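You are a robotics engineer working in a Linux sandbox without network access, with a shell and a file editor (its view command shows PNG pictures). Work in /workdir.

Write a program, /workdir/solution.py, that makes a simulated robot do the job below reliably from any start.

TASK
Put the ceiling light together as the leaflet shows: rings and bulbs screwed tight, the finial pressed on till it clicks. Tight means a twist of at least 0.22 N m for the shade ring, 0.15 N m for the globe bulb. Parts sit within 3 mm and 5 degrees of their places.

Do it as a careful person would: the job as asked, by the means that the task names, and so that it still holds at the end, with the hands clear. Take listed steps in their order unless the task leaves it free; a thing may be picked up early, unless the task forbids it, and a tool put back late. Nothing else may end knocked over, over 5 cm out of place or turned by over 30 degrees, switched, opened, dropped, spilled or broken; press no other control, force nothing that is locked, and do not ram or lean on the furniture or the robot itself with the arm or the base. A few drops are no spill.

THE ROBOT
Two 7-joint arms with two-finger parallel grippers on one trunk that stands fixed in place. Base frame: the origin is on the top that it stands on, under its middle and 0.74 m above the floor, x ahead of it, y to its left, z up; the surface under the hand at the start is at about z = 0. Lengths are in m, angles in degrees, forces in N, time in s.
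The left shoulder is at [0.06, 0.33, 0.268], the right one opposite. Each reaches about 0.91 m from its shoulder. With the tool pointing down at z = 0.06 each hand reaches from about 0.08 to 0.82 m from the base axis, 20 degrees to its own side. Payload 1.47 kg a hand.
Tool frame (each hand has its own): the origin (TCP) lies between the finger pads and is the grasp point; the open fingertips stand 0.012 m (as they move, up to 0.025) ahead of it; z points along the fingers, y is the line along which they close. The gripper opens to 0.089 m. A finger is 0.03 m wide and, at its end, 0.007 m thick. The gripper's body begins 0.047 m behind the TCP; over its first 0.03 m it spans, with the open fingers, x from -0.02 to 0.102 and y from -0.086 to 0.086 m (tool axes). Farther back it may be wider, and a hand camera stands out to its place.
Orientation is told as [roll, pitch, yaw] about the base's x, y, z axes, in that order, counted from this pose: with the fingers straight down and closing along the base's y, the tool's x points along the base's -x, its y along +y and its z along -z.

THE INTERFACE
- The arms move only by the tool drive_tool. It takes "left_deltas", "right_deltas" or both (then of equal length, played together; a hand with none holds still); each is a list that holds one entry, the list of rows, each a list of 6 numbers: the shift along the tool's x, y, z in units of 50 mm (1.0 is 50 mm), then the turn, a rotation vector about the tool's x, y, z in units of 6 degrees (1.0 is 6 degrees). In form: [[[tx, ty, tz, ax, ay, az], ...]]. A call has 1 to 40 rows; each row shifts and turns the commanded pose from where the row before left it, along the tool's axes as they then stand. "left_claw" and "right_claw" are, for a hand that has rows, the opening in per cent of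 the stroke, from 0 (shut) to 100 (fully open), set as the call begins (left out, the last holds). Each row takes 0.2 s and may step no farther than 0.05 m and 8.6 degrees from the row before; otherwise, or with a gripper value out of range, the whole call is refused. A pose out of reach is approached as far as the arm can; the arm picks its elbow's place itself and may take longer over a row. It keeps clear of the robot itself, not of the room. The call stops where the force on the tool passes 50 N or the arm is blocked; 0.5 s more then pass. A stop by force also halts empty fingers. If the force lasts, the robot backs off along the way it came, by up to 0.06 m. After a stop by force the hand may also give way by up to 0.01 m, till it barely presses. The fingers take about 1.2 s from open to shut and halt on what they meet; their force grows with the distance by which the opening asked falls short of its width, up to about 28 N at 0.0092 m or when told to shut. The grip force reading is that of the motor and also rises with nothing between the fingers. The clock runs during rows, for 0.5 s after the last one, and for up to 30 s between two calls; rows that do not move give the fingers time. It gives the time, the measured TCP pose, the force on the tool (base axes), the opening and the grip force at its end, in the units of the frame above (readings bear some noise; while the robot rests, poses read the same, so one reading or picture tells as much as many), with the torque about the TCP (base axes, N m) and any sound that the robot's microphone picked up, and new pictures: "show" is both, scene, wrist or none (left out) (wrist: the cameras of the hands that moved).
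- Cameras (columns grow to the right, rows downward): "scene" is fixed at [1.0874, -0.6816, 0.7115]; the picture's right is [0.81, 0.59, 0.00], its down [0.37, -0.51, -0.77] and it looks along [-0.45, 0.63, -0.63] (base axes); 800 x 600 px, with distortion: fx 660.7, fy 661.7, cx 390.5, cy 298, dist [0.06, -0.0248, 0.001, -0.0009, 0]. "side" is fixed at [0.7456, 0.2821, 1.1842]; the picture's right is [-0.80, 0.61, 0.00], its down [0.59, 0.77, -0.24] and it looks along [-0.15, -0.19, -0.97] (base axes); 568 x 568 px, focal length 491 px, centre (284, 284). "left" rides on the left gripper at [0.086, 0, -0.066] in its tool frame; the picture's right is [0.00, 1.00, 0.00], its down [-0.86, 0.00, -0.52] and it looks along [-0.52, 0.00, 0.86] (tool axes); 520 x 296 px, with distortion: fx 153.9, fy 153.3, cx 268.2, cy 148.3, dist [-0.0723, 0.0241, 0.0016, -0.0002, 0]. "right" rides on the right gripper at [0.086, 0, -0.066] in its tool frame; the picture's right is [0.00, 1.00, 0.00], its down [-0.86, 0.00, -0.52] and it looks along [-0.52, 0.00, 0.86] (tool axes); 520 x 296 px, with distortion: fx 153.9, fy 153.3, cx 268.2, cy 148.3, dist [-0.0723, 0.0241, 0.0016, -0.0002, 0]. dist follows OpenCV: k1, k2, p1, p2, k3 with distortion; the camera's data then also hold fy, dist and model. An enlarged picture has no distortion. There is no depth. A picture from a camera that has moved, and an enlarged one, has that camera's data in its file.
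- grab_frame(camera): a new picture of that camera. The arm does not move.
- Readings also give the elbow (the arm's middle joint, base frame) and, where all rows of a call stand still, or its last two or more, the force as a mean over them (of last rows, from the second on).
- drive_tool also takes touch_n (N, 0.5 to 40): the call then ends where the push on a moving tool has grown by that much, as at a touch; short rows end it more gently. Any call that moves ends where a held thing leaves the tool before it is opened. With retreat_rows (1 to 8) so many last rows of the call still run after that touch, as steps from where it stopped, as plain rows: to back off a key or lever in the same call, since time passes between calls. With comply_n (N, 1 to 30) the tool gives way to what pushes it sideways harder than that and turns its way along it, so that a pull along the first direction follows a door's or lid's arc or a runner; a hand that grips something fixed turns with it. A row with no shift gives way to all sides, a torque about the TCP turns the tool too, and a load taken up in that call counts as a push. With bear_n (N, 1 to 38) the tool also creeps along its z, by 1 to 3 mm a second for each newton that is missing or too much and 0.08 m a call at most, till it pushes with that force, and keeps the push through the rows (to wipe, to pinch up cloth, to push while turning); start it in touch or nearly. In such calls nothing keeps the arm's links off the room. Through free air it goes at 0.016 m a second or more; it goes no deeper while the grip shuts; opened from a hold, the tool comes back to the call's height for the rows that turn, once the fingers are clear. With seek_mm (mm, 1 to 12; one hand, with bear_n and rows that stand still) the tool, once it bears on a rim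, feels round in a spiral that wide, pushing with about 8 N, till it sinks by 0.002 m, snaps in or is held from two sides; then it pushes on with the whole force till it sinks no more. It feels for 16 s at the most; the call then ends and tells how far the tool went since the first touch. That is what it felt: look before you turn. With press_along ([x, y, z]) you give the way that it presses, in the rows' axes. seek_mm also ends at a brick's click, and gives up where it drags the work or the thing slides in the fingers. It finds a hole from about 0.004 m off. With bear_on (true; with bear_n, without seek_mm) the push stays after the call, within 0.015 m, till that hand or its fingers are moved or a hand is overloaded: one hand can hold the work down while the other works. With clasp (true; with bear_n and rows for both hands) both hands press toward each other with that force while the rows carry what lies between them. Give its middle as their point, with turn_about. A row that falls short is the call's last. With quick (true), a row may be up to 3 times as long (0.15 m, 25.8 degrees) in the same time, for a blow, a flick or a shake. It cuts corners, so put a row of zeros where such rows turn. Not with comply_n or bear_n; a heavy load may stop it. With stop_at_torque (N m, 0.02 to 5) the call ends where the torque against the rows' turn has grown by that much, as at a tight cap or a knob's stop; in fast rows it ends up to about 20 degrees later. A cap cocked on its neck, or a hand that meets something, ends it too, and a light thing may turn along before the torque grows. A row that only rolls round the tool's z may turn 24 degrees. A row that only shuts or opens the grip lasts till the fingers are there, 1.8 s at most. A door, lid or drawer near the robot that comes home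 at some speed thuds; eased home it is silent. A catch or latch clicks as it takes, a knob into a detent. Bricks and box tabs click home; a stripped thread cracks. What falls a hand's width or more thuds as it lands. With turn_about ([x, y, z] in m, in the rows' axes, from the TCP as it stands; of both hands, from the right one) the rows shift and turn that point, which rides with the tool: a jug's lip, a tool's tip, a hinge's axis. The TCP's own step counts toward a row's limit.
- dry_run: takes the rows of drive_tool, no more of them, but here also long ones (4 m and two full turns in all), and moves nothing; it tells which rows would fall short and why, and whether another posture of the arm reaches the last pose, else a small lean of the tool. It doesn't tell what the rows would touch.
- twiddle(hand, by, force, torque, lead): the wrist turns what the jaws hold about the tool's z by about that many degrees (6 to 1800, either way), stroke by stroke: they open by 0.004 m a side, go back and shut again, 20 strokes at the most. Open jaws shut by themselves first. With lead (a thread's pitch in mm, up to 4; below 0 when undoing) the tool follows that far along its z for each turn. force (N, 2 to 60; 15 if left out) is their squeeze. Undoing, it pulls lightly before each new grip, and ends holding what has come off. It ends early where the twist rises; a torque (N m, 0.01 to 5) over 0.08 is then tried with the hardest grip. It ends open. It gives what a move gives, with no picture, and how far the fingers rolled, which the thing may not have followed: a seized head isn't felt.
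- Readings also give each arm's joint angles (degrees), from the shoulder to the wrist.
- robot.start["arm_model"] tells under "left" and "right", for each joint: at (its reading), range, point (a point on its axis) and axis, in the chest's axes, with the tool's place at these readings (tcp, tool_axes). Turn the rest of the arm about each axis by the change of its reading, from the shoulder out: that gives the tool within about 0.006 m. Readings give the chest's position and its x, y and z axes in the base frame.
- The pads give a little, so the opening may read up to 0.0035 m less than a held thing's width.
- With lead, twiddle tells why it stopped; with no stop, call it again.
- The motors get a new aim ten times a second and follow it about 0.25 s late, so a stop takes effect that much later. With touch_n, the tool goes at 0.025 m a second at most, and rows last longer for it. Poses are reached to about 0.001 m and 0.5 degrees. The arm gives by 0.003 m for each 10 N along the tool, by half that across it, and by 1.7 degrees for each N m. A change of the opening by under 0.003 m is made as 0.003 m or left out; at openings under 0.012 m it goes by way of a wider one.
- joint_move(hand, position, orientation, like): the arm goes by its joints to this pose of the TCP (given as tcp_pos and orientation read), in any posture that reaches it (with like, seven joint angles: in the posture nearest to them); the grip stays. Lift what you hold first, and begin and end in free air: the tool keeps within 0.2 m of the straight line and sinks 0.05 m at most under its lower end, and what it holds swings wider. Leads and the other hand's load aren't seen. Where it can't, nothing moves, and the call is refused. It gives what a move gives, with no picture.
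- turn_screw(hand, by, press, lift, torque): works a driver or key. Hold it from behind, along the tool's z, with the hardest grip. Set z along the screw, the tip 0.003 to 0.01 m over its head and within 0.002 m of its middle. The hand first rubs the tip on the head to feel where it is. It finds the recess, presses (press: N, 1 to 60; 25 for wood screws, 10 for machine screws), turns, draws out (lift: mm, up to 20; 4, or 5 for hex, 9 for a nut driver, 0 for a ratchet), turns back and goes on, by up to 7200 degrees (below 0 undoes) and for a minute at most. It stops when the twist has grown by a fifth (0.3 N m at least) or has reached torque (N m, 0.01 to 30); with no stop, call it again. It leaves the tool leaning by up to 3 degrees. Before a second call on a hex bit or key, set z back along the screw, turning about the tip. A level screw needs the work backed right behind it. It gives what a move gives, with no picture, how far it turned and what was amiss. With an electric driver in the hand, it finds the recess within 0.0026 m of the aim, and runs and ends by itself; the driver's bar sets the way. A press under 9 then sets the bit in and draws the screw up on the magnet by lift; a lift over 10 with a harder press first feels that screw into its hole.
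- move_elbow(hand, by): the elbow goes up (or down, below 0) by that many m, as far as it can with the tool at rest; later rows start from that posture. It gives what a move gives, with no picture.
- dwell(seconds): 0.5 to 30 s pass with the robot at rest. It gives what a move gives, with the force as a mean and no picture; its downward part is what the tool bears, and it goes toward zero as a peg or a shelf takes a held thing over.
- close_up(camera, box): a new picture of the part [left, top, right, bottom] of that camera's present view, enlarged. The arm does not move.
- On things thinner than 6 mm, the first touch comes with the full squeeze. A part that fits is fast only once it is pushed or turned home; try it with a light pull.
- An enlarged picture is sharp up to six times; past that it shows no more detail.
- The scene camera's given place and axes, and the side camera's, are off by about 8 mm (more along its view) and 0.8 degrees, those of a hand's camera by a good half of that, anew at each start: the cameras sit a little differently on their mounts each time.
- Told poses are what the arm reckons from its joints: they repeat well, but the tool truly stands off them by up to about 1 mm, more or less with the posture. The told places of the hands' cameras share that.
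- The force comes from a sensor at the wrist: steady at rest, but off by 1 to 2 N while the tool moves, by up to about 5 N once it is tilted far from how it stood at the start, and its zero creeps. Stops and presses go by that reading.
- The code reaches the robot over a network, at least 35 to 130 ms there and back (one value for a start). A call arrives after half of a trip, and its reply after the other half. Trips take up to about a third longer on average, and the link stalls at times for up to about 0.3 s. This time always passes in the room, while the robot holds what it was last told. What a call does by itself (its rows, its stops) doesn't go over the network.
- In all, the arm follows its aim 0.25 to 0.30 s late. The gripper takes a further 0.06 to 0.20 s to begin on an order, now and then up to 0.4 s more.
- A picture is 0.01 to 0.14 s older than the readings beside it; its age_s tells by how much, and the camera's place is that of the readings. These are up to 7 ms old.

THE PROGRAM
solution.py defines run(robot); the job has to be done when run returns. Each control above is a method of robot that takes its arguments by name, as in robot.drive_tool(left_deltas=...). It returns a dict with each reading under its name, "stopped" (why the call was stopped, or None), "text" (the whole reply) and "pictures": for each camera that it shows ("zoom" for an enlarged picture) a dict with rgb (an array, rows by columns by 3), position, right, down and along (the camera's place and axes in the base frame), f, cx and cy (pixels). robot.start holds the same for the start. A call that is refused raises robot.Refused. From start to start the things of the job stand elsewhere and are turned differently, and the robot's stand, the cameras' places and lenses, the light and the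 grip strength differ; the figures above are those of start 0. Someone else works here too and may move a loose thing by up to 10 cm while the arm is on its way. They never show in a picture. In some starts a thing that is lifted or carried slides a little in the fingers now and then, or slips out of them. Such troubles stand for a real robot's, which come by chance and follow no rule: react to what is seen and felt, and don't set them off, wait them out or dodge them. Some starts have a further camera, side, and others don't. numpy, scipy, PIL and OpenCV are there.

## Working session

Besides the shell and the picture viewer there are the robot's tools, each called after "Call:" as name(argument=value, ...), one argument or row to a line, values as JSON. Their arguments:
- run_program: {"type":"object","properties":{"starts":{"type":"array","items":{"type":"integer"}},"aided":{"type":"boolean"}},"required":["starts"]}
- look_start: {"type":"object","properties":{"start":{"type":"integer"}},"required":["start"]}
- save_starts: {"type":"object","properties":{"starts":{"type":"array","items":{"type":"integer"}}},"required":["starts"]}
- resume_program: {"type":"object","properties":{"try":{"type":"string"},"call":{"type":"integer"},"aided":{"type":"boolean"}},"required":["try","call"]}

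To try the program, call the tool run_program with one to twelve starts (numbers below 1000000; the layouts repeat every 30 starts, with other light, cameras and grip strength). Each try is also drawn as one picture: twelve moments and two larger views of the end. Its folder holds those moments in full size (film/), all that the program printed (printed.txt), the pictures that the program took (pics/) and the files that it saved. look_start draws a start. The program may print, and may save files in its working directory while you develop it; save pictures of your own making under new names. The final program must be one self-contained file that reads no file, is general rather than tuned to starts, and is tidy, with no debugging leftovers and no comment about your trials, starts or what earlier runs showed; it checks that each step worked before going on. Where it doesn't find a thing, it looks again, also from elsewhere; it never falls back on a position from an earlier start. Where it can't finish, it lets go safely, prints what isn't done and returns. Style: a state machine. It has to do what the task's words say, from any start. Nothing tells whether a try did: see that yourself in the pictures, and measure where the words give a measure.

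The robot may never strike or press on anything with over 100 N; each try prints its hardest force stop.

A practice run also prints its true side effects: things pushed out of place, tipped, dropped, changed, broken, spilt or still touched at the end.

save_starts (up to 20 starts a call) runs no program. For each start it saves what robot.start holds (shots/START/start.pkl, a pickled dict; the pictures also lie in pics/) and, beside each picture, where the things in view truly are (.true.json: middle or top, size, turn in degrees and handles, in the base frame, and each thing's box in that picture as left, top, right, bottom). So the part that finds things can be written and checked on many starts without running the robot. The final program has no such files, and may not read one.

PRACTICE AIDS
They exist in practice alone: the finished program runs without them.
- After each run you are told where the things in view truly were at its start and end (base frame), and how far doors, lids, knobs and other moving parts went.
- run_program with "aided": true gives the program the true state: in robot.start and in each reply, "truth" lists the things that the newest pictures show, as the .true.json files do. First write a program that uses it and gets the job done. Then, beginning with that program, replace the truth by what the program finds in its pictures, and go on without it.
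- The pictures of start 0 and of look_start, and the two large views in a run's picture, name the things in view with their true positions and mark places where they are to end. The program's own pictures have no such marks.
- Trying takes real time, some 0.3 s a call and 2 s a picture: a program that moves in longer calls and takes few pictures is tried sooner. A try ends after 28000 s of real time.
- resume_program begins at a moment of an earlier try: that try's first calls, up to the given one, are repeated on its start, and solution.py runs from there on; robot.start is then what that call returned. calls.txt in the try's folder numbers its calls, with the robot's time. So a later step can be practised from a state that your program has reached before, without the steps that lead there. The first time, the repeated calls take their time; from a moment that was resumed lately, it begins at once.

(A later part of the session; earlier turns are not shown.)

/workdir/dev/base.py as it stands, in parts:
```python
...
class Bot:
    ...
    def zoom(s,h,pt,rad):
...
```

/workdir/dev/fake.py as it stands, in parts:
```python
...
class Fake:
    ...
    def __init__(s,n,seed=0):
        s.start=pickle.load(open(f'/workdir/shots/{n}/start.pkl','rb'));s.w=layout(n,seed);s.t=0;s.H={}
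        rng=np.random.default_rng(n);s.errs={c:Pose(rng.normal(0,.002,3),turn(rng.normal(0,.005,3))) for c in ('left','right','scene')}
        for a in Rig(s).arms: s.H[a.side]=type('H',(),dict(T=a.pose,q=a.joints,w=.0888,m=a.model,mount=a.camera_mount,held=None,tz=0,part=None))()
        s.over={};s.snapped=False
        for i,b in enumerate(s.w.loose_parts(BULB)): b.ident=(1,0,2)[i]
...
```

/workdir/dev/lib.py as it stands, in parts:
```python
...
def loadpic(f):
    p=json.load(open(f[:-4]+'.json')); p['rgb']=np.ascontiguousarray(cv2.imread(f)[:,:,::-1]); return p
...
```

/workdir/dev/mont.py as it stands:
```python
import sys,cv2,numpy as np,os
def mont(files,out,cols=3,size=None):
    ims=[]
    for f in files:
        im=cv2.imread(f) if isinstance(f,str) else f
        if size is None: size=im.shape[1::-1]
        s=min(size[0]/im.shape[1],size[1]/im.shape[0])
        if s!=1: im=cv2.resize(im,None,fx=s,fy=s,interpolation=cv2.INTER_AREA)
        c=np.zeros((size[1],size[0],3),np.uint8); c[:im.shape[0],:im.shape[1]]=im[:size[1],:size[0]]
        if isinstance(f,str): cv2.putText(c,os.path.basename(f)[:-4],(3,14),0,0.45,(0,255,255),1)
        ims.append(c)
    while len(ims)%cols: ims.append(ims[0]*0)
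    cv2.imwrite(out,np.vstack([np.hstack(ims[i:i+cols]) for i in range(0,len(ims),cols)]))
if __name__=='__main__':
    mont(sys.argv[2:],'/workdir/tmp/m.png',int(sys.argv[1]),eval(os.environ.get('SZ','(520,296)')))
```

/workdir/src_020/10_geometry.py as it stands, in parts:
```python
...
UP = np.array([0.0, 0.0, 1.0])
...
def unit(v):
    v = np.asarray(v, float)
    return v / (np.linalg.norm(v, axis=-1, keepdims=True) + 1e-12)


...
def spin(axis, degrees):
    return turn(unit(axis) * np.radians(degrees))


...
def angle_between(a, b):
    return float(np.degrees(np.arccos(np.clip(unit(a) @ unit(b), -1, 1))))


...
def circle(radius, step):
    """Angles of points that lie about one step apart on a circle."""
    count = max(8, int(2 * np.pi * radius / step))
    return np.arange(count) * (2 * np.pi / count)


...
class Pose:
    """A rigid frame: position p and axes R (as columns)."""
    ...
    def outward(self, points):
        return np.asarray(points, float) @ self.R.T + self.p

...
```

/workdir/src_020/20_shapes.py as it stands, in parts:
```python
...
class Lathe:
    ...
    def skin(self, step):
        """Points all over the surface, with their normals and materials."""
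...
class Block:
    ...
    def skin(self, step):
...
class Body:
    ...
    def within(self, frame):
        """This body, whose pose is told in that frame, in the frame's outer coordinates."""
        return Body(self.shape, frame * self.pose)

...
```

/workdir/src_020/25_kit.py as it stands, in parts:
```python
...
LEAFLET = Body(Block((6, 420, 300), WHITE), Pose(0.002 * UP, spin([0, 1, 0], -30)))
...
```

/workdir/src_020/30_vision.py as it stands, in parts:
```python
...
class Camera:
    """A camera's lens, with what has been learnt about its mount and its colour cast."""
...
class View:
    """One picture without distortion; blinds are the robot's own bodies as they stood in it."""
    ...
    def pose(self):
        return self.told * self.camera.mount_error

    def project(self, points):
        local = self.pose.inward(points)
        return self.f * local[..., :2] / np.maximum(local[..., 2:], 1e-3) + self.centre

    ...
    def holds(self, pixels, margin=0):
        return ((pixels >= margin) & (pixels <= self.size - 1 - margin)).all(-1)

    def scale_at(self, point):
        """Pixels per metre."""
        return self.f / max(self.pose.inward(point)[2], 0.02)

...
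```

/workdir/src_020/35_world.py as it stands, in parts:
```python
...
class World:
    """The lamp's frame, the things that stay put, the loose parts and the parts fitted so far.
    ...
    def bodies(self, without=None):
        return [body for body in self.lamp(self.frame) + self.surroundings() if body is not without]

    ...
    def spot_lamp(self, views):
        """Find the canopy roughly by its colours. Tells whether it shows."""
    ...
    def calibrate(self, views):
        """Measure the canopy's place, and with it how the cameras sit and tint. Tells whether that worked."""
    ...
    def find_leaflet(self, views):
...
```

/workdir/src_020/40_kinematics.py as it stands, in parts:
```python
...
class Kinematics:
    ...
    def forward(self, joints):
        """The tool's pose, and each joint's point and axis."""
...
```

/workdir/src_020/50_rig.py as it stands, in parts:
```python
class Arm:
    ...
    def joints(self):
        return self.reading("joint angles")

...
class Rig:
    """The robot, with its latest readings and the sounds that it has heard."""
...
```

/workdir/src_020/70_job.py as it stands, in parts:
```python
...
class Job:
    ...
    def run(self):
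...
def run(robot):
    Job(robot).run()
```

View /workdir/runs/020_start17/film.png

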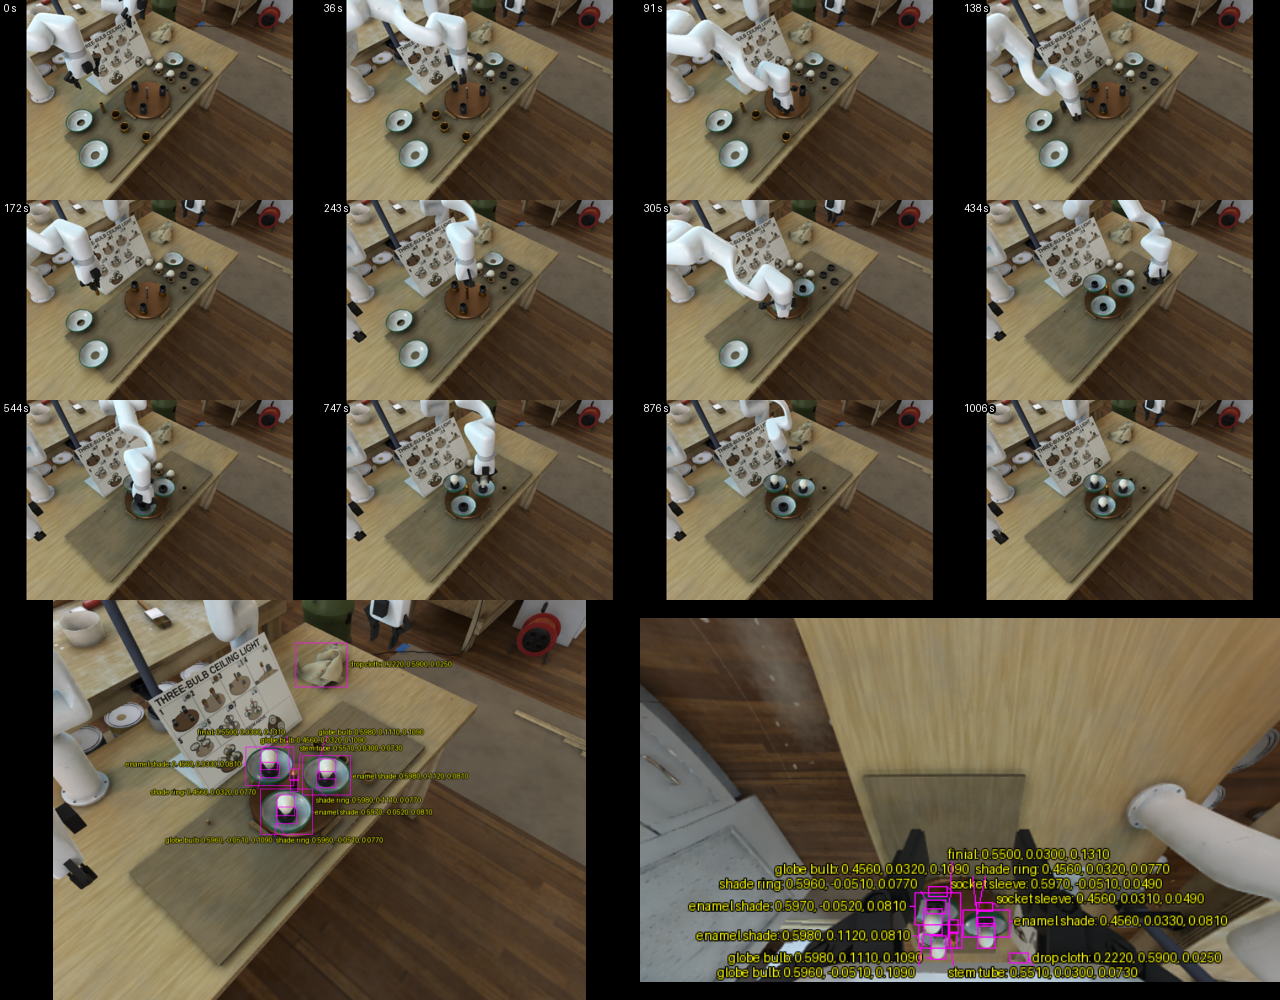

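```bash
cd /workdir && cat dev/lib.py; ls shots/17/pics shots/4/pics; python3 - <<'E'
import json,glob
for s in range(20):
    for f in sorted(glob.glob(f'/workdir/shots/{s}/pics/*.true.json')):
        t=json.load(open(f)); t=t if isinstance(t,list) else list(t.values())[0]
        L=[x for x in t if 'leaf' in x['name']]
        if L: print(s,f[-18:],{k:v for k,v in L[0].items() if k!='name'});break
E
```

```text
import json,glob,pickle,os,sys,time
for f in sorted(glob.glob('/workdir/src/*.py')): exec(compile(open(f).read(),f,'exec'))
sys.path.insert(0,'/workdir/dev')
from mont import mont
np.set_printoptions(precision=2,suppress=True,linewidth=200)
def loadpic(f):
    p=json.load(open(f[:-4]+'.json')); p['rgb']=np.ascontiguousarray(cv2.imread(f)[:,:,::-1]); return p
def overlay(view,bodies,others=(),k=1,found=False,blinds=False):
    im=cv2.resize(np.ascontiguousarray(np.clip(view.raw*view.camera.gain,0,255).astype(np.uint8)[:,:,::-1]),None,fx=k,fy=k,interpolation=cv2.INTER_CUBIC)
    if blinds:
        m=view.expected(view.grid(3),[])[1]==ROBOT
        im[::3*k,::3*k][m]=(255,0,255)
    for i,b in enumerate(bodies):
        if not view.may_show(b): continue
        e=Edges(view,b,list(bodies[:i])+list(bodies[i+1:])+list(others),0.001)
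        px=view.project(b.pose.outward(e.local))
        m=e.misses(b.pose)
        for p,q,s,mm in zip(px,e.found,e.strength,m):
            c=(0,255,0) if s>0.28 and abs(mm)<1.3 else (0,0,255)
            x,y=((q if found else p)+0.5)*k
            if 0<=x<im.shape[1] and 0<=y<im.shape[0]: im[int(y):int(y)+1+(k>1),int(x):int(x)+1+(k>1)]=c
    return im
def survey(s):
    d=f'/workdir/runs/014_start{s}/'
    log=pickle.load(open(d+'log.pkl','rb'))
    cams={n:Camera(n,loadpic(d+f'pics/000_{n}.png')) for n in ('left','right','scene')}
    vs=[]
    for e,f in zip(log,sorted(glob.glob(d+'pics/*zoom.png'))):
        st=e['state'];bl=[]
        for h in ('left','right'):
            o=st[h+'_orientation'];T=Pose(st[h+'_tcp_pos'],tool_axes(o[2],o[1],o[0]))
            bl+=[b.within(T) for b in hand_boxes(st[h+'_grip_width'])]
        v=View(cams[e['cam']],loadpic(f),bl);v.tag=e['tag'];vs.append(v)
    return cams,vs
def crop(v,b,others=(),px=200,r=None,mat=None):
    c=v.project(b.middle);r=(r or b.shape.reach*1.5)*v.scale_at(b.middle);k=px/2/r
    M=np.array([[k,0,px/2-k*c[0]],[0,k,px/2-k*c[1]]])
    src=np.clip(v.raw*v.camera.gain*1.2,0,255).astype(np.uint8)[:,:,::-1]
    if mat is not None:
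        L=Clues(v,[]).likeness; src=(np.stack([L[m] for m in mat],-1)*255).astype(np.uint8)
    im=cv2.warpAffine(np.ascontiguousarray(src),M,(px,px),flags=cv2.INTER_CUBIC)
    if mat is None:
        e=Edges(v,b,list(others),0.001);P_=v.project(b.pose.outward(e.local))
        for p,s_,m in zip(P_@M[:,:2].T+M[:,2],e.strength,e.misses(b.pose)): cv2.circle(im,tuple(int(round(a)) for a in p),1,(0,255,0) if s_>.28 and abs(m)<1.3 else (0,0,255),-1)
    return im
def strip(views,b,others=(),n=5,mat=None,px=200):
    vs=[v for v in views if v.holds(v.project(b.middle)) and v.pose.inward(b.middle)[2]>0][:n]
    pad=[np.zeros((px,px,3),np.uint8)]*(n-len(vs))
    return [crop(v,b,others,px) for v in vs]+pad+([crop(v,b,px=px,mat=mat) for v in vs]+pad if mat else [])
shots/17/pics:
000_left.json
000_left.png
000_left.true.json
000_right.json
000_right.png
000_right.true.json
000_scene.json
000_scene.png
000_scene.true.json
000_side.json
000_side.png
000_side.true.json

shots/4/pics:
000_left.json
000_left.png
000_left.true.json
000_right.json
000_right.png
000_right.true.json
000_scene.json
000_scene.png
000_scene.true.json
000_side.json
000_side.png
000_side.true.jsonTraceback (most recent call last):
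  File "<stdin>", line 5, in <module>
TypeError: 'float' object is not iterable
```

```bash
cd /workdir && cat src/30_vision.py; ls runs/020_start17 runs/020_start17/pics | head -20
```

```text
# ---------------------------------------------------------------- pictures

# For each material under white light: log brightness, log red/blue and log green/red, then their spreads.
TONES, TONE_SPREADS = np.split(np.array([
    [4.85, 0.42, -0.09, 0.22, 0.07, 0.03],  # TABLE
    [4.42, 0.33, -0.07, 0.25, 0.07, 0.03],  # BOARD
    [3.46, 0.03, -0.02, 0.45, 0.14, 0.07],  # BLACK
    [4.00, 1.35, -0.33, 0.60, 0.28, 0.09],  # BRASS
    [5.20, 0.07, 0.01, 0.22, 0.13, 0.06],  # WHITE
    [4.40, 0.08, -0.03, 0.38, 0.10, 0.05],  # STEEL
    [3.80, -0.15, 0.52, 0.40, 0.20, 0.18],  # GREEN
    [4.30, 0.80, -0.34, 0.28, 0.09, 0.04],  # COPPER
    [4.42, 0.59, -0.18, 0.30, 0.10, 0.05],  # WOOD
    [3.60, 0.05, -0.02, 0.40, 0.10, 0.05],  # ROBOT
], np.float32), 2, axis=1)
EDGE_SCALE = np.array([0.75, 0.2, 0.12])


def tone_of(rgb):
    red, green, blue = np.moveaxis(rgb + np.float32(6), -1, 0)
    return np.log(np.stack([(red + green + blue) / 3, red / blue, green / red], -1))


def colour_of(tone):
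    shares = np.exp(np.stack([0 * tone[..., 0], tone[..., 2], -tone[..., 1]], -1))
    return np.exp(tone[..., :1]) * shares / shares.mean(-1, keepdims=True) - 6


def camera_pose(picture):
    axes = np.array([picture["right"], picture["down"], picture["along"]]).T
    return Pose(picture["position"], Rotation.from_matrix(axes).as_matrix())


class Camera:
    """A camera's lens, with what has been learnt about its mount and its colour cast."""

    def __init__(self, name, picture):
        self.name = name
        self.size = np.array(picture["rgb"].shape[1::-1])
        self.matrix = np.array([[picture["f"], 0, picture["cx"]],
                                [0, picture.get("fy", picture["f"]), picture["cy"]], [0, 0, 1]], float)
        self.distortion = np.array(picture.get("dist", np.zeros(5)), float)
        self.mount_error = Pose()
        self.mount_spread = np.array([4, 4, 7, 9, 9, 9]) * (1.5e-3 if name == "scene" else 1e-3)
        self.gain = np.ones(3, np.float32)


class View:
    """One picture without distortion; blinds are the robot's own bodies as they stood in it."""

    def __init__(self, camera, picture, blinds):
        self.camera, self.told = camera, camera_pose(picture)
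        self.raw = np.ascontiguousarray(picture["rgb"], np.uint8)
        self.f, self.centre = float(picture["f"]), np.array([picture["cx"], picture["cy"]], float) - 0.5
        self.size = np.array(self.raw.shape[1::-1])
        self.slack = 0.002
        self.blinds = [body for body in blinds if self.may_show(body)]

    @property
    def pose(self):
        return self.told * self.camera.mount_error

    def project(self, points):
        local = self.pose.inward(points)
        return self.f * local[..., :2] / np.maximum(local[..., 2:], 1e-3) + self.centre

    def rays(self, pixels):
        flat = (np.asarray(pixels, float) - self.centre) / self.f
        return unit(np.concatenate([flat, np.ones_like(flat[..., :1])], -1)) @ self.pose.R.T

    def holds(self, pixels, margin=0):
        return ((pixels >= margin) & (pixels <= self.size - 1 - margin)).all(-1)

    def scale_at(self, point):
        """Pixels per metre."""
        return self.f / max(self.pose.inward(point)[2], 0.02)

    def may_show(self, body):
        x, y, z = self.pose.inward(body.middle)
        slopes = np.concatenate([self.centre, self.size - self.centre]) / self.f
        return bool(((np.array([-x, -y, x, y]) - slopes * z) / np.hypot(1, slopes) < body.shape.reach).all())

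    def colours(self, pixels):
        grid = np.asarray(pixels, np.float32).reshape(len(pixels), -1, 2)
        found = cv2.remap(self.raw, grid, None, cv2.INTER_LINEAR, borderMode=cv2.BORDER_REPLICATE)
        return found.reshape(pixels.shape[:-1] + (3,)) * self.camera.gain

    def grid(self, stride):
        return np.stack(np.meshgrid(*(np.arange(0, n, stride) for n in self.size)), -1).astype(float)

    def expected(self, pixels, bodies):
        """What each pixel should show: the distance, the material and the body's index."""
        hits = first_hits(self.pose.p, self.rays(pixels.reshape(-1, 2)), list(bodies) + self.blinds)
        return [found.reshape(pixels.shape[:-1]) for found in hits]


class Edges:
    """The colour edges of one body in one view, sought within reach (m) of where they should be."""

    def __init__(self, view, body, others, reach):
        self.view, self.scale = view, view.scale_at(body.middle)
        local, tangent = body.shape.contour(body.pose.inward(view.pose.p),
                                            max(2.5 / self.scale, body.shape.reach / 25))
        pixels = view.project(body.pose.outward(local))
        run = unit(view.project(body.pose.outward(local + 1e-4 * tangent)) - pixels)
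        normal = run[:, ::-1] * [1, -1]
        sides = np.array([-1.0, 1.0, -3.0, 3.0])[:, None, None]
        _, material, owner = view.expected(pixels + sides * normal, [body] + others)
        contrast = (TONES[material[1]] - TONES[material[0]]) / EDGE_SCALE
        keep = (view.holds(pixels, 3) & (owner[:2] == 0).any(0) & (material != ROBOT).all(0)
                & (np.linalg.norm(contrast, axis=1) > 0.6))
        self.local, self.normal = local[keep], normal[keep]
        self.found, self.strength = pixels[keep], np.zeros(keep.sum())
        if keep.any():
            self._search(run[keep], contrast[keep], int(np.clip(reach * self.scale, 3, 70)))

    def _search(self, run, contrast, reach, blur=1.3):
        offsets = np.arange(-reach - 5, reach + 6)
        grid = (self.found[:, None, None] + offsets[:, None, None] * self.normal[:, None, None]
                + np.array([-1.5, -0.5, 0.5, 1.5])[:, None] * run[:, None, None])
        colour = self.view.colours(grid).mean(2)
        share = np.einsum("nkc,nc->nk", tone_of(colour) / EDGE_SCALE, contrast / (contrast ** 2).sum(1)[:, None])
        rise = gaussian_filter1d(share, blur, axis=1, order=1, mode="nearest") * blur * 3.2
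        peaks = (rise >= np.roll(rise, 1, 1)) & (rise > np.roll(rise, -1, 1)) & (abs(offsets) <= reach)
        merit = peaks * np.minimum(rise, 0.9) * (1 - 0.45 * abs(offsets) / reach)
        best, rows = np.clip(merit.argmax(1), 5, len(offsets) - 6), np.arange(len(colour))
        self.strength = (peaks * rise)[rows, best]
        window = colour[rows[:, None], best[:, None] + np.arange(-5, 6)]
        jump = window[:, 7:9].mean(1) - window[:, 2:4].mean(1)
        jump -= 0.6 * jump.mean(1, keepdims=True)
        slope = gaussian_filter1d(np.einsum("nkc,nc->nk", window, jump), 0.9, axis=1, order=1, mode="nearest")
        top = 3 + slope[:, 3:8].argmax(1)
        left, middle, right = (slope[rows, top + k] for k in (-1, 0, 1))
        fine = np.clip(0.5 * (right - left) / np.maximum(2 * middle - left - right, 1e-6), -0.5, 0.5)
        self.found = self.found + (offsets[best] + top - 5 + fine)[:, None] * self.normal

    def misses(self, pose):
        """With the body at this pose, how many pixels each edge lies from the edge that was found."""
        return ((self.view.project(pose.outward(self.local)) - self.found) * self.normal).sum(1)


Fit = collections.namedtuple("Fit", "numbers bodies shifts support edges")


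def fit_edges(build, spread, views, others, reaches):
    """Adjust the numbers that build() turns into bodies till their edges match the views.

    spread tells how far each number may be from zero, reaches (mm) how far each round looks for
    the edges. Each view may shift by its slack. The support is the share of the edges in sight
    that were found in place."""
    count = len(spread)
    scale = np.concatenate([spread, np.repeat([view.slack for view in views], 3)])
    x = np.zeros(len(scale))
    around = [[body for body in others if view.may_show(body)] for view in views]

    def unpack(scaled):
        numbers, shifts = np.split(scaled * scale, [count])
        return numbers, build(numbers), shifts.reshape(-1, 3)

    def misses(scaled):
        _, built, shifts = unpack(scaled)
        return np.concatenate([e.misses(built[k].pose.shifted(shifts[v])) for v, k, e in edges])

    for reach in np.array(reaches) * MM:
        (_, bodies, offsets), edges = unpack(x), []
        for v, view in enumerate(views):
            seen = [body.within(Pose(offsets[v])) for body in bodies]
            edges += [(v, k, Edges(view, body, seen[:k] + seen[k + 1:] + around[v], reach))
                      for k, body in enumerate(seen) if view.may_show(body)]
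        trust = np.clip(np.concatenate([[]] + [e.strength for _, _, e in edges]) * 2.5 - 0.5, 0, 1)
        if (trust > 0.2).sum() < 10:
            return Fit(*unpack(x), 0.0, len(trust))
        weight = np.concatenate([np.full(len(e.local), 60 / max(len(e.local), 60)) for _, _, e in edges])
        wide = np.concatenate([np.full(len(e.local), reach * e.scale) for _, _, e in edges])
        in_view = np.eye(len(views))[np.concatenate([np.full(len(e.local), v) for v, _, e in edges])]
        start = misses(x)
        ways = block_diag(np.eye(count), np.tile(np.eye(3), len(views)))
        slopes = np.stack([(misses(x + 1e-3 * way) - start) / 1e-3 for way in ways], 1)
        per_view = in_view[:, :, None] * slopes[:, None, count:]
        jacobian = np.hstack([slopes[:, :count], per_view.reshape(len(start), -1)])
        change = np.zeros(len(x))
        for tolerance in (1.0, 0.5, 0.35, 0.25, 0.18, 0.12, 0.12):
            miss = (start + jacobian @ change) / np.maximum(tolerance * wide, 1.0)
            weighted = jacobian.T * (0.5 * weight * trust / (1 + miss ** 2) ** 2)
            change = -np.linalg.solve(weighted @ jacobian + np.eye(len(x)), weighted @ start + x)
        x = x + change
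        in_place = (abs(misses(x)) < np.maximum(1.3, 0.4 * wide)) & (trust > 0.2)
    return Fit(*unpack(x), float(weight @ in_place / (weight.sum() + 5)), len(in_place))


def refine(body, views, others, reaches=(8, 4, 2, 1), shift=0.006, swing=0.25):
    """The body moved to where the views show it, and that fit."""
    fit = fit_edges(lambda x: [body.nudged(x[:3], body.pose.R[:, :2] @ x[3:])],
                    [*np.broadcast_to(shift, 3), swing, swing],
                    [view for view in views if view.may_show(body)], others, reaches)
    return fit.bodies[0], fit


class Clues:
    """Where a view shows each material, leaving out what the known bodies account for."""

    STRIDE = 3

    def __init__(self, view, known):
        self.view = view
        tone = tone_of(cv2.GaussianBlur(view.raw, (3, 3), 0.7) * view.camera.gain)
        odds = np.stack([(1 + (((tone - middle) / spread) ** 2).sum(-1) / 9) ** -6 / spread.prod()
                         for middle, spread in zip(TONES[:ROBOT], TONE_SPREADS)])
        self.likeness = odds / odds.sum(0)
        self.depth, self.known, _ = view.expected(view.grid(self.STRIDE), [b for b in known if view.may_show(b)])

    def lookup(self, points, materials):
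        """Whether each point can be judged in this view, and how much it looks like its material."""
        pixels = self.view.project(points)
        x, y = np.moveaxis(np.clip(pixels + 0.5, 0, self.view.size - 1).astype(int), -1, 0)
        cell = y // self.STRIDE, x // self.STRIDE
        in_front = self.depth[cell] > np.linalg.norm(points - self.view.pose.p, axis=-1) - 0.012
        telling = self.view.holds(pixels) & in_front & (self.known[cell] != materials) & (self.known[cell] != ROBOT)
        return telling, self.likeness[materials, y, x]


def evidence(body, shifts, clues, samples=24, halo=0.7):
    """For each shift of the body, how much the views speak for it: its colours on it, and not around it."""
    points, normals, materials = body.shape.skin(body.shape.reach / 10)
    points, normals = body.pose.outward(points), normals @ body.pose.R.T
    chosen = np.flatnonzero(normals[:, 2] > -0.3)
    chosen = chosen[(np.arange(1, samples + 1) * 0.618 % 1 * len(chosen)).astype(int)]
    around = body.middle + cylindrical(1.4 * body.shape.reach, circle(1, 1), 0.0)
    total = np.zeros(len(shifts))
    for clue in clues:
        middles = body.middle + shifts
        seen = np.flatnonzero(clue.view.holds(clue.view.project(middles), -clue.view.f * body.shape.reach / 0.3))
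        facing = np.maximum(unit(clue.view.pose.p - middles[seen]) @ normals[chosen].T, 0)
        telling, likeness = clue.lookup(shifts[seen, None] + points[chosen], materials[chosen])
        spill = np.multiply(*clue.lookup(shifts[seen, None] + around, np.bincount(materials[chosen]).argmax()))
        gain = likeness - 0.3 - halo * spill.mean(1, keepdims=True)
        total[seen] += (facing * telling * gain).mean(1) / 0.35
    return total


def ground_grid(low, high, step):
    return np.stack(np.meshgrid(*(np.arange(a, b, step) for a, b in zip(low, high)), 0.0), -1).reshape(-1, 3)


def laid_on(places, bodies):
    """The places, raised onto whatever lies uppermost there."""
    eye = places.mean(0) + 30 * UP
    rays = unit(places - eye)
    return places + np.outer(np.maximum(eye[2] + first_hits(eye, rays, bodies)[0] * rays[:, 2], 0), UP)


def likely_spots(postures, places, clues):
    """Yields, best first, spots where the colours suit a body: each as its postures there, best first."""
    reach = postures[0].shape.reach
    rough = np.max([evidence(body, places, clues, 8) for body in postures[:2]], axis=0)
    places = places[np.argsort(-rough)[:2000]]
    scores = np.max([evidence(body, places, clues) for body in postures[::2]], axis=0)
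    while scores.max() > 0.15:
        best = places[scores.argmax()]
        near = best + reach * ground_grid((-0.8, -0.8), (0.85, 0.85), 0.1)
        fine = np.stack([evidence(body, near, clues, 120, halo=0) for body in postures])
        yield [postures[k].within(Pose(near[fine[k].argmax()])) for k in np.argsort(-fine.max(1))]
        scores[np.linalg.norm((places - best)[:, :2], axis=1) < reach] = -1


runs/020_start17:
calls.txt
film
film.png
log.pkl
pics
printed.txt
solution.py

runs/020_start17/pics:
000_left.json
000_left.png
000_right.json
000_right.png
000_scene.json
000_scene.png
000_side.json
000_side.png
004_zoom.json
004_zoom.png
```

```bash
cd /workdir
cat > dev/replay.py <<'E'
"""Replay helpers: views of a recorded run."""
exec(open('/workdir/dev/lib.py').read())
class Run:
    class Refused(Exception): pass
    def __init__(s,name):
        s.d=f'/workdir/runs/{name}/';s.log=pickle.load(open(s.d+'log.pkl','rb'))
        s.files=dict(zip([i for i,e in enumerate(s.log) if e[0]=='close_up'],sorted(glob.glob(s.d+'pics/*zoom.png'),key=lambda f:int(os.path.basename(f).split('_')[0]))))
        s.start=dict(s.log[0][2],pictures={n:loadpic(s.d+f'pics/000_{n}.png') for n in ('left','right','scene')})
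        s.rig=Rig(s)
    def at(s,i):
        s.rig.readings=[e[2] for e in s.log[:i+1] if isinstance(e[2],dict) and 'left_tcp_pos' in e[2]][-1];return s.rig.readings
    def view(s,i):
        s.at(i);p=dict(s.log[i][2]['pictures']['zoom'],rgb=np.ascontiguousarray(cv2.imread(s.files[i])[:,:,::-1]))
        return View(s.rig.cameras[s.log[i][1]['camera']],p,[b for a in s.rig.arms for b in a.bodies()])
    def truth(s,i,name=''): return [t for t in s.log[i][2].get('truth',[]) if name in t['name']]
E
python3 - <<'E'
exec(open('/workdir/dev/replay.py').read())
for n in (17,4,6):
    r=Run(f'020_start{n}');print(len(r.files),sum(e[0]=='close_up' for e in r.log),[t for i in range(32) if isinstance(r.log[i][2],dict) for t in r.truth(i,'leaf')][:1])
print([(i,e[1].get('camera',e[0][:2])) for i,e in enumerate(r.log[:33])]);print(list(r.files.items())[:5])
a=cv2.imread('shots/17/pics/000_side.png');b=cv2.imread('shots/4/pics/000_side.png');cv2.imwrite('tmp/a.png',np.hstack([a,b]))
E
```

```text
262 262 [{'name': 'light leaflet', 'centre': [0.242, 0.111, 0.133], 'size': [0.42, 0.193, 0.265], 'yaw': 90.0, 'tilt': 0, 'foot_top_z': [0.0, 0.265]}]
239 239 [{'name': 'light leaflet', 'centre': [0.217, 0.012, 0.133], 'size': [0.42, 0.193, 0.265], 'yaw': 96.0, 'tilt': 0, 'foot_top_z': [0.0, 0.265]}]
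236 236 [{'name': 'light leaflet', 'centre': [0.204, 0.045, 0.133], 'size': [0.42, 0.193, 0.265], 'yaw': 99.0, 'tilt': 0, 'foot_top_z': [0.0, 0.265]}]
[(0, 'st'), (1, 'jo'), (2, 'dr'), (3, 'left'), (4, 'jo'), (5, 'dr'), (6, 'right'), (7, 'scene'), (8, 'left'), (9, 'right'), (10, 'scene'), (11, 'scene'), (12, 'scene'), (13, 'jo'), (14, 'dr'), (15, 'left'), (16, 'jo'), (17, 'dr'), (18, 'left'), (19, 'jo'), (20, 'dr'), (21, 'left'), (22, 'jo'), (23, 'jo'), (24, 'dr'), (25, 'right'), (26, 'jo'), (27, 'dr'), (28, 'right'), (29, 'jo'), (30, 'dr'), (31, 'right'), (32, 'jo')]
[(3, '/workdir/runs/020_start6/pics/003_zoom.png'), (6, '/workdir/runs/020_start6/pics/007_zoom.png'), (7, '/workdir/runs/020_start6/pics/008_zoom.png'), (8, '/workdir/runs/020_start6/pics/009_zoom.png'), (9, '/workdir/runs/020_start6/pics/010_zoom.png')]
```

View /workdir/tmp/a.png

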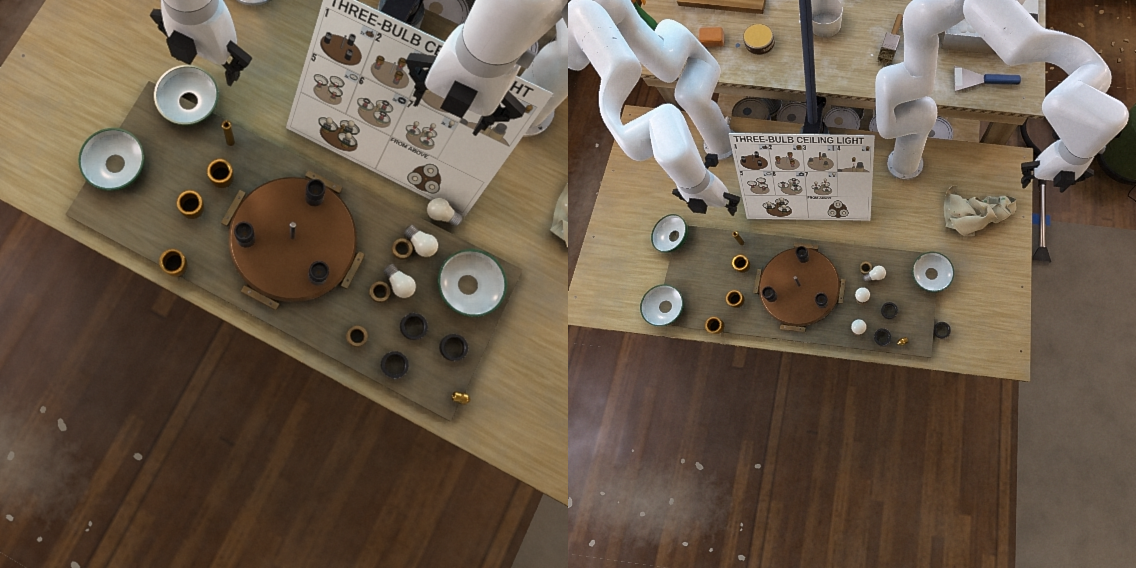

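```bash
cd /workdir && cat > dev/link2.py <<'E'
exec(open('/workdir/dev/replay.py').read())
class S: pass
tiles=[]
for n in range(20):
    s=S();s.start=pickle.load(open(f'shots/{n}/start.pkl','rb'));rig=Rig(s)
    if 'side' not in s.start['pictures']: continue
    p=s.start['pictures']['side'];v=View(Camera('side',p),p,[])
    for a in rig.arms:
        _,P,A=a.model.forward(a.joints);up=unit(P[2]-P[1]);c=P[1]+.07*up
        if not v.holds(v.project(c),40): continue
        cc=v.project(c);k=320/(.36*v.scale_at(c));M=np.array([[k,0,160-k*cc[0]],[0,k,160-k*cc[1]]])
        im=cv2.warpAffine(np.ascontiguousarray(p['rgb'][:,:,::-1]),M,(320,320),flags=cv2.INTER_CUBIC)
        lat=A[1]
        for i in range(-3,4):
            for j in range(-1,5):
                q=v.project(P[1]+.05*i*lat+.05*j*up)@M[:,:2].T+M[:,2];cv2.circle(im,tuple(int(x) for x in q),2+(i==0==j),(0,0,255) if i>0 else (255,0,0) if i<0 else (0,160,0),-1)
        cv2.putText(im,f'{n} {a.side} q{a.joints[0]:.0f},{a.joints[1]:.0f} ly{lat[1]:.1f} v{angle_between(lat,v.pose.p-c):.0f}',(2,14),0,.45,(0,255,255),1);tiles.append((abs(angle_between(lat,v.pose.p-c)-90),im))
tiles=[t[1] for t in sorted(tiles,key=lambda t:t[0])];print(len(tiles));tiles=(tiles+[0*tiles[0]]*8)[:8]
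cv2.imwrite('tmp/a.png',np.vstack([np.hstack(tiles[:4]),np.hstack(tiles[4:8])]))
E
python3 dev/link2.py
```

```text
3
```

View /workdir/tmp/a.png

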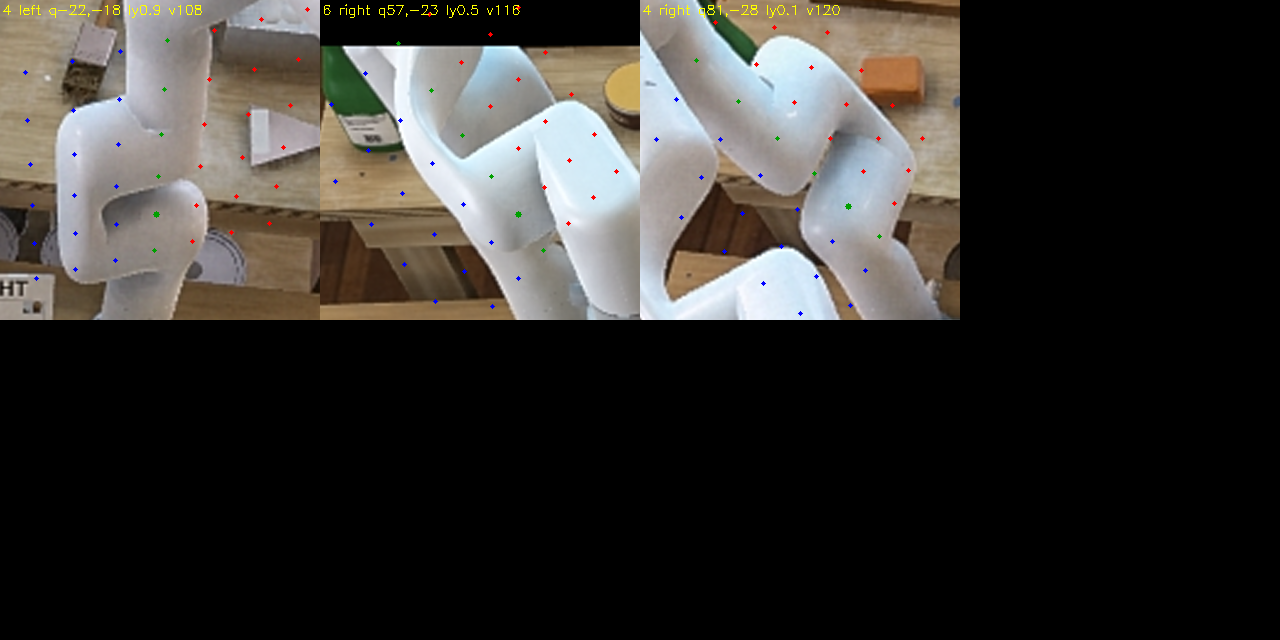

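```bash
cd /workdir && cat > dev/link3.py <<'E'
exec(open('/workdir/dev/replay.py').read())
from scipy.spatial import ConvexHull
a_=np.linspace(0,2*np.pi,24)
H=np.vstack([np.c_[.052*np.cos(a_),0*a_+l,.052*np.sin(a_)] for l in (.06,.118)]+[np.c_[.09+.048*np.cos(a_),0*a_+.118,.048*np.sin(a_)]]+[np.c_[0*a_+al,.048*np.cos(a_),.048*np.sin(a_)] for al in (.06,.19)])
eq=ConvexHull(H).equations
for d in sorted(glob.glob('runs/020_start*'))+sorted(glob.glob('runs/015_start*')):
    r=Run(d[5:]);ts=[t for i in range(32) if isinstance(r.log[i][2],dict) for t in r.truth(i,'leaf')];t=ts[0]
    L=LEAFLET.within(Pose([*t['centre'][:2],0],spin(UP,t['yaw']-90))*Pose([.092,0,0]));pts=L.skin(.006);pts=pts[pts[:,2]>.2]
    out=[];prev={}
    for i,e in enumerate(r.log):
        if not(isinstance(e[2],dict) and 'left_tcp_pos' in e[2]) or e[0]=='close_up': continue
        r.at(i)
        for a in r.rig.arms:
            q=a.joints;q0=prev.get(a.side,q);prev[a.side]=q
            if abs(q-q0).max()<.5: continue
            best=(9,)
            for qq in np.linspace(q0,q,8):
                _,P,A=a.model.forward(qq);up=unit(P[2]-P[1]);lat=-a.sign*A[1];R=np.array([up,lat,np.cross(up,lat)])
                loc=(pts-P[1])@R.T;dd=(loc@eq[:,:3].T+eq[:,3]).max(1);k=dd.argmin()
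                if dd[k]<best[0]: best=(dd[k],i,a.side[0],np.round(qq[:2]),np.round(loc[k]*1000),'LEANT' if 'leant' in e[2]['text'] else '')
            out.append(best)
    out.sort(key=lambda x:x[0]);print(d[5:],t['centre'],t['yaw'])
    for o in [o for j,o in enumerate(out) if j<1 or (j<7 and o[0]<.012) or o[-1]]: print('   ',f'{o[0]*1000:.0f}',*o[1:])
E
python3 dev/link3.py
```

```text
020_start0 [0.213, 0.012, 0.133] 101.0
    -3 359 l [ 6. 56.] [ 57. 115.  44.] 
    -3 362 l [ 6. 56.] [ 57. 115.  44.] 
    -2 367 l [ 8. 54.] [ 52. 115.  48.] 
    -2 364 l [ 8. 54.] [ 52. 115.  48.] 
    0 372 l [ 9. 53.] [ 53. 114.  50.] 
    0 369 l [ 9. 53.] [ 54. 113.  50.] 
    2 141 l [ 5. 42.] [ 37. 119.  53.] 
020_start1 [0.226, -0.033, 0.133] 90.0
    3 228 r [-23.  42.] [ 37. 121. -52.] 
    7 240 r [-21.  38.] [ 34. 124. -57.] 
    8 238 r [-28.  53.] [ 37. 126. -38.] 
    9 236 r [-28.  53.] [ 37. 127. -37.] 
    9 233 r [-28.  46.] [ 32. 127. -41.] 
020_start14 [0.231, -0.022, 0.133] 85.0
    12 141 r [-14.  -3.] [-11. 129. -63.] 
020_start17 [0.242, 0.111, 0.133] 90.0
    -2 146 l [-30.  57.] [ 58. 114.  47.] LEANT
    -2 144 l [-30.  56.] [ 58. 114.  47.] LEANT
    2 141 l [-30.  52.] [ 51. 120.  50.] 
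    6 148 l [-31.  43.] [ 42. 121.  56.] LEANT
    7 136 l [-30.  43.] [ 40. 125.  55.] 
    12 151 l [-14.  55.] [ 72. 129.  60.] LEANT
020_start4 [0.217, 0.012, 0.133] 96.0
    -1 204 l [-2. 64.] [ 68. 117.  43.] LEANT
    -1 230 l [-2. 64.] [ 68. 117.  43.] 
    -0 194 l [-2. 53.] [ 55. 118.  49.] 
    -0 199 l [-2. 53.] [ 55. 118.  49.] 
    2 202 l [-4. 59.] [ 60. 120.  47.] 
    4 363 l [-6. 37.] [ 31. 122.  55.] 
    5 376 l [-7. 36.] [ 29. 123.  54.] 
020_start5 [0.225, -0.042, 0.133] 80.0
    -11 452 r [-16.  -3.] [-10. 107. -40.] 
    -10 246 r [-17.  -3.] [-10. 108. -39.] 
    -2 4 r [-12.  -3.] [-10. 116. -48.] 
    -2 23 r [-12.  -3.] [-10. 116. -48.] 
    3 492 r [-9. -3.] [-10. 101. -54.] 
    4 198 r [-8. -3.] [-10. 100. -55.] 
    4 128 r [-8. -3.] [-10. 100. -55.] 
020_start6 [0.204, 0.045, 0.133] 99.0
    -22 307 l [-13.  39.] [13. 96. 28.] 
    -21 292 l [-13.  30.] [ 8. 97. 30.] 
    -21 294 l [-13.  30.] [ 8. 97. 30.] 
    -21 303 l [-13.  39.] [13. 97. 28.] 
    -21 289 l [-13.  26.] [ 6. 97. 30.] 
    -21 213 l [-14.   3.] [-6. 97. 30.] 
    -21 216 l [-14.   6.] [-5. 97. 30.] 
    -21 1 l [-15.  -3.] [-9. 97. 27.] LEANT
020_start7 [0.214, 0.01, 0.133] 84.0
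    18 632 r [ 1. 36.] [ 41. 136. -66.] 
020_start8 [0.232, 0.02, 0.133] 91.0
    11 310 l [-18.  40.] [ 41. 129.  60.] 
    11 312 l [-18.  40.] [ 41. 129.  59.] 
    12 314 l [-18.  40.] [ 39. 130.  59.] 
020_start9 [0.197, 0.017, 0.133] 88.0
    -1 299 l [-13.  45.] [ 37. 117.  48.] 
    -1 300 l [-13.  45.] [ 37. 117.  48.] 
    -1 297 l [-13.  45.] [ 37. 117.  47.] 
    2 306 l [-10.  43.] [ 38. 120.  52.] 
    2 283 l [-16.  23.] [ 14. 120.  52.] 
    2 302 l [-10.  43.] [ 38. 120.  52.] 
    2 304 l [-10.  43.] [ 38. 120.  52.] 
015_start0 [0.213, 0.012, 0.133] 101.0
    -3 360 l [ 7. 56.] [ 57. 115.  45.] 
    -3 358 l [ 6. 56.] [ 57. 115.  45.] 
    -2 361 l [ 6. 55.] [ 56. 116.  45.] 
    -2 363 l [ 8. 54.] [ 52. 115.  48.] 
    -2 367 l [ 8. 54.] [ 52. 115.  48.] 
    -0 369 l [ 9. 53.] [ 53. 114.  49.] 
    -0 371 l [ 9. 53.] [ 53. 114.  49.] 
015_start1 [0.226, -0.033, 0.133] 90.0
    13 279 r [-19.  25.] [ 21. 128. -64.] 
015_start2 [0.208, -0.038, 0.133] 82.0
    -14 234 r [-13.  -1.] [ -9. 103. -36.] 
    -14 4 r [-13.  -3.] [-10. 103. -36.] 
    -14 23 r [-13.  -3.] [ -9. 103. -36.] 
    -14 208 r [-14.  -3.] [-10. 104. -34.] 
    -14 258 r [-13.  -3.] [ -9. 103. -36.] 
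    -14 522 r [-13.  -3.] [-10. 103. -37.] 
    -13 130 r [-12.  -3.] [-10. 103. -37.] 
015_start3 [0.202, -0.059, 0.133] 95.0
    21 128 r [-10.  -3.] [-11. 136. -72.] 
```

```bash
cd /workdir && cat > dev/link4.py <<'E'
exec(open('/workdir/dev/replay.py').read())
for name,calls in (('020_start17',(141,144,146,148)),('020_start4',(202,203,204)),('020_start6',(1,2,213,307)),('020_start0',(359,)),('020_start5',(452,)),('015_start2',(234,))):
    r=Run(name);ts=[(i,t) for i in range(len(r.log)) if isinstance(r.log[i][2],dict) for t in r.truth(i,'leaf')];t=ts[0][1]
    w=World();V=[r.view(i) for i in (7,8,9)];w.spot_lamp(V);near=[r.view(i) for i in (15,18,25,28)];w.calibrate(near+[r.view(10)]);w.find_leaflet(V+near)
    L=LEAFLET.within(Pose([*t['centre'][:2],0],spin(UP,t['yaw']-90))*Pose([.092,0,0]))
    print(name,r.start['chest position'],r.start['chest axes'][0],{(tuple(t['centre']),t['yaw']) for i,t in ts},'est-true corners',[np.round((w.leaflet[0].pose.outward([0,y,.3])-L.pose.outward([0,y,.3]))*1000) for y in (-.21,.21)])
    for i in calls:
        r.at(i);a=r.rig.arms[name in('020_start5','015_start2')];_,P,A=a.model.forward(a.joints);up=unit(P[2]-P[1]);lat=-a.sign*A[1];R=np.array([up,lat,np.cross(up,lat)])
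        print('  ',i,a.joints[:3],'LEANT' if 'leant' in r.log[i][2]['text'] else '',*[np.round((L.pose.outward([0,a.sign*y,.3])-P[1])@R.T*1000) for y in (.21,.18,.15)])
E
python3 dev/link4.py
```

```text
020_start17 [-0.0, 0.0, 0.2681] [1.0, -0.0002, 0.0] {((0.25, 0.095, 0.133), 89.0), ((0.248, 0.095, 0.133), 90.0), ((0.242, 0.111, 0.133), 90.0), ((0.245, 0.095, 0.133), 90.0), ((0.247, 0.095, 0.133), 90.0), ((0.251, 0.095, 0.133), 89.0), ((0.244, 0.095, 0.133), 91.0), ((0.249, 0.095, 0.133), 90.0)} est-true corners [array([ 2., -1.,  0.]), array([ 1., -1.,  0.])]
   141 [-30.   51.9   0.7]  [77. 70. 68.] [65. 96. 59.] [ 53. 122.  50.]
   144 [-29.9  56.5   1.1] LEANT [82. 70. 62.] [70. 96. 54.] [ 57. 122.  46.]
   146 [-30.8  43.4   0.9] LEANT [65. 71. 78.] [55. 97. 67.] [ 44. 123.  56.]
   148 [-13.5  55.1  -2.2] LEANT [94. 38. 73.] [88. 67. 69.] [82. 96. 65.]
020_start4 [0.0, -0.0001, 0.268] [1.0, -0.0002, 0.0] {((0.217, 0.012, 0.133), 96.0)} est-true corners [array([ 0., -1.,  0.]), array([ 1., -1.,  0.])]
   202 [-3.8 61.5 -0.1]  [ 58. 120.  39.] [ 59. 150.  39.] [ 60. 180.  40.]
   203 [-3.8 61.5 -0.1] LEANT [ 58. 120.  39.] [ 59. 150.  39.] [ 60. 180.  40.]
   204 [-1.6 64.3 -7.4] LEANT [ 64. 117.  38.] [ 66. 147.  39.] [ 68. 177.  40.]
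020_start6 [-0.0001, 0.0, 0.2681] [1.0, -0.0002, 0.0] {((0.204, 0.045, 0.133), 99.0), ((0.212, 0.007, 0.133), 100.0)} est-true corners [array([ 13., -38.,   0.]), array([  5., -39.,   0.])]
   1 [-15.   -2.8  -3.6] LEANT [-8. 98. 29.] [ -8. 128.  26.] [ -7. 157.  23.]
   2 [-15.   -2.9  -3.7]  [-8. 98. 29.] [ -8. 128.  26.] [ -7. 157.  23.]
   213 [-13.7   4.8  -8.7]  [-4. 97. 32.] [ -4. 127.  30.] [ -4. 157.  27.]
   307 [24.6 29.  -2.9]  [36. 56. 78.] [44. 81. 92.] [ 52. 106. 107.]
020_start0 [-0.0001, 0.0, 0.268] [1.0, -0.0002, 0.0] {((0.213, 0.012, 0.133), 101.0)} est-true corners [array([ 3., -1.,  0.]), array([ 0., -1.,  0.])]
   359 [ 6.5 56.  49.2]  [ 54. 116.  44.] [ 62. 144.  49.] [ 69. 173.  54.]
020_start5 [-0.0001, 0.0001, 0.268] [1.0, -0.0002, 0.0] {((0.225, -0.042, 0.133), 80.0)} est-true corners [array([ 3., -2.,  0.]), array([ 1., -2.,  0.])]
   452 [26.9 27.2  0.8]  [ 42.  49. -96.] [  51.   73. -112.] [  59.   97. -128.]
015_start2 [0.0002, 0.0, 0.2681] [1.0, -0.0002, 0.0] {((0.208, -0.038, 0.133), 82.0), ((0.209, -0.035, 0.133), 82.0)} est-true corners [array([3., 4., 0.]), array([1., 4., 0.])]
   234 [-7.3  6.6  2.6]  [ -1.  99. -49.] [ -1. 129. -50.] [ -1. 159. -50.]
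```

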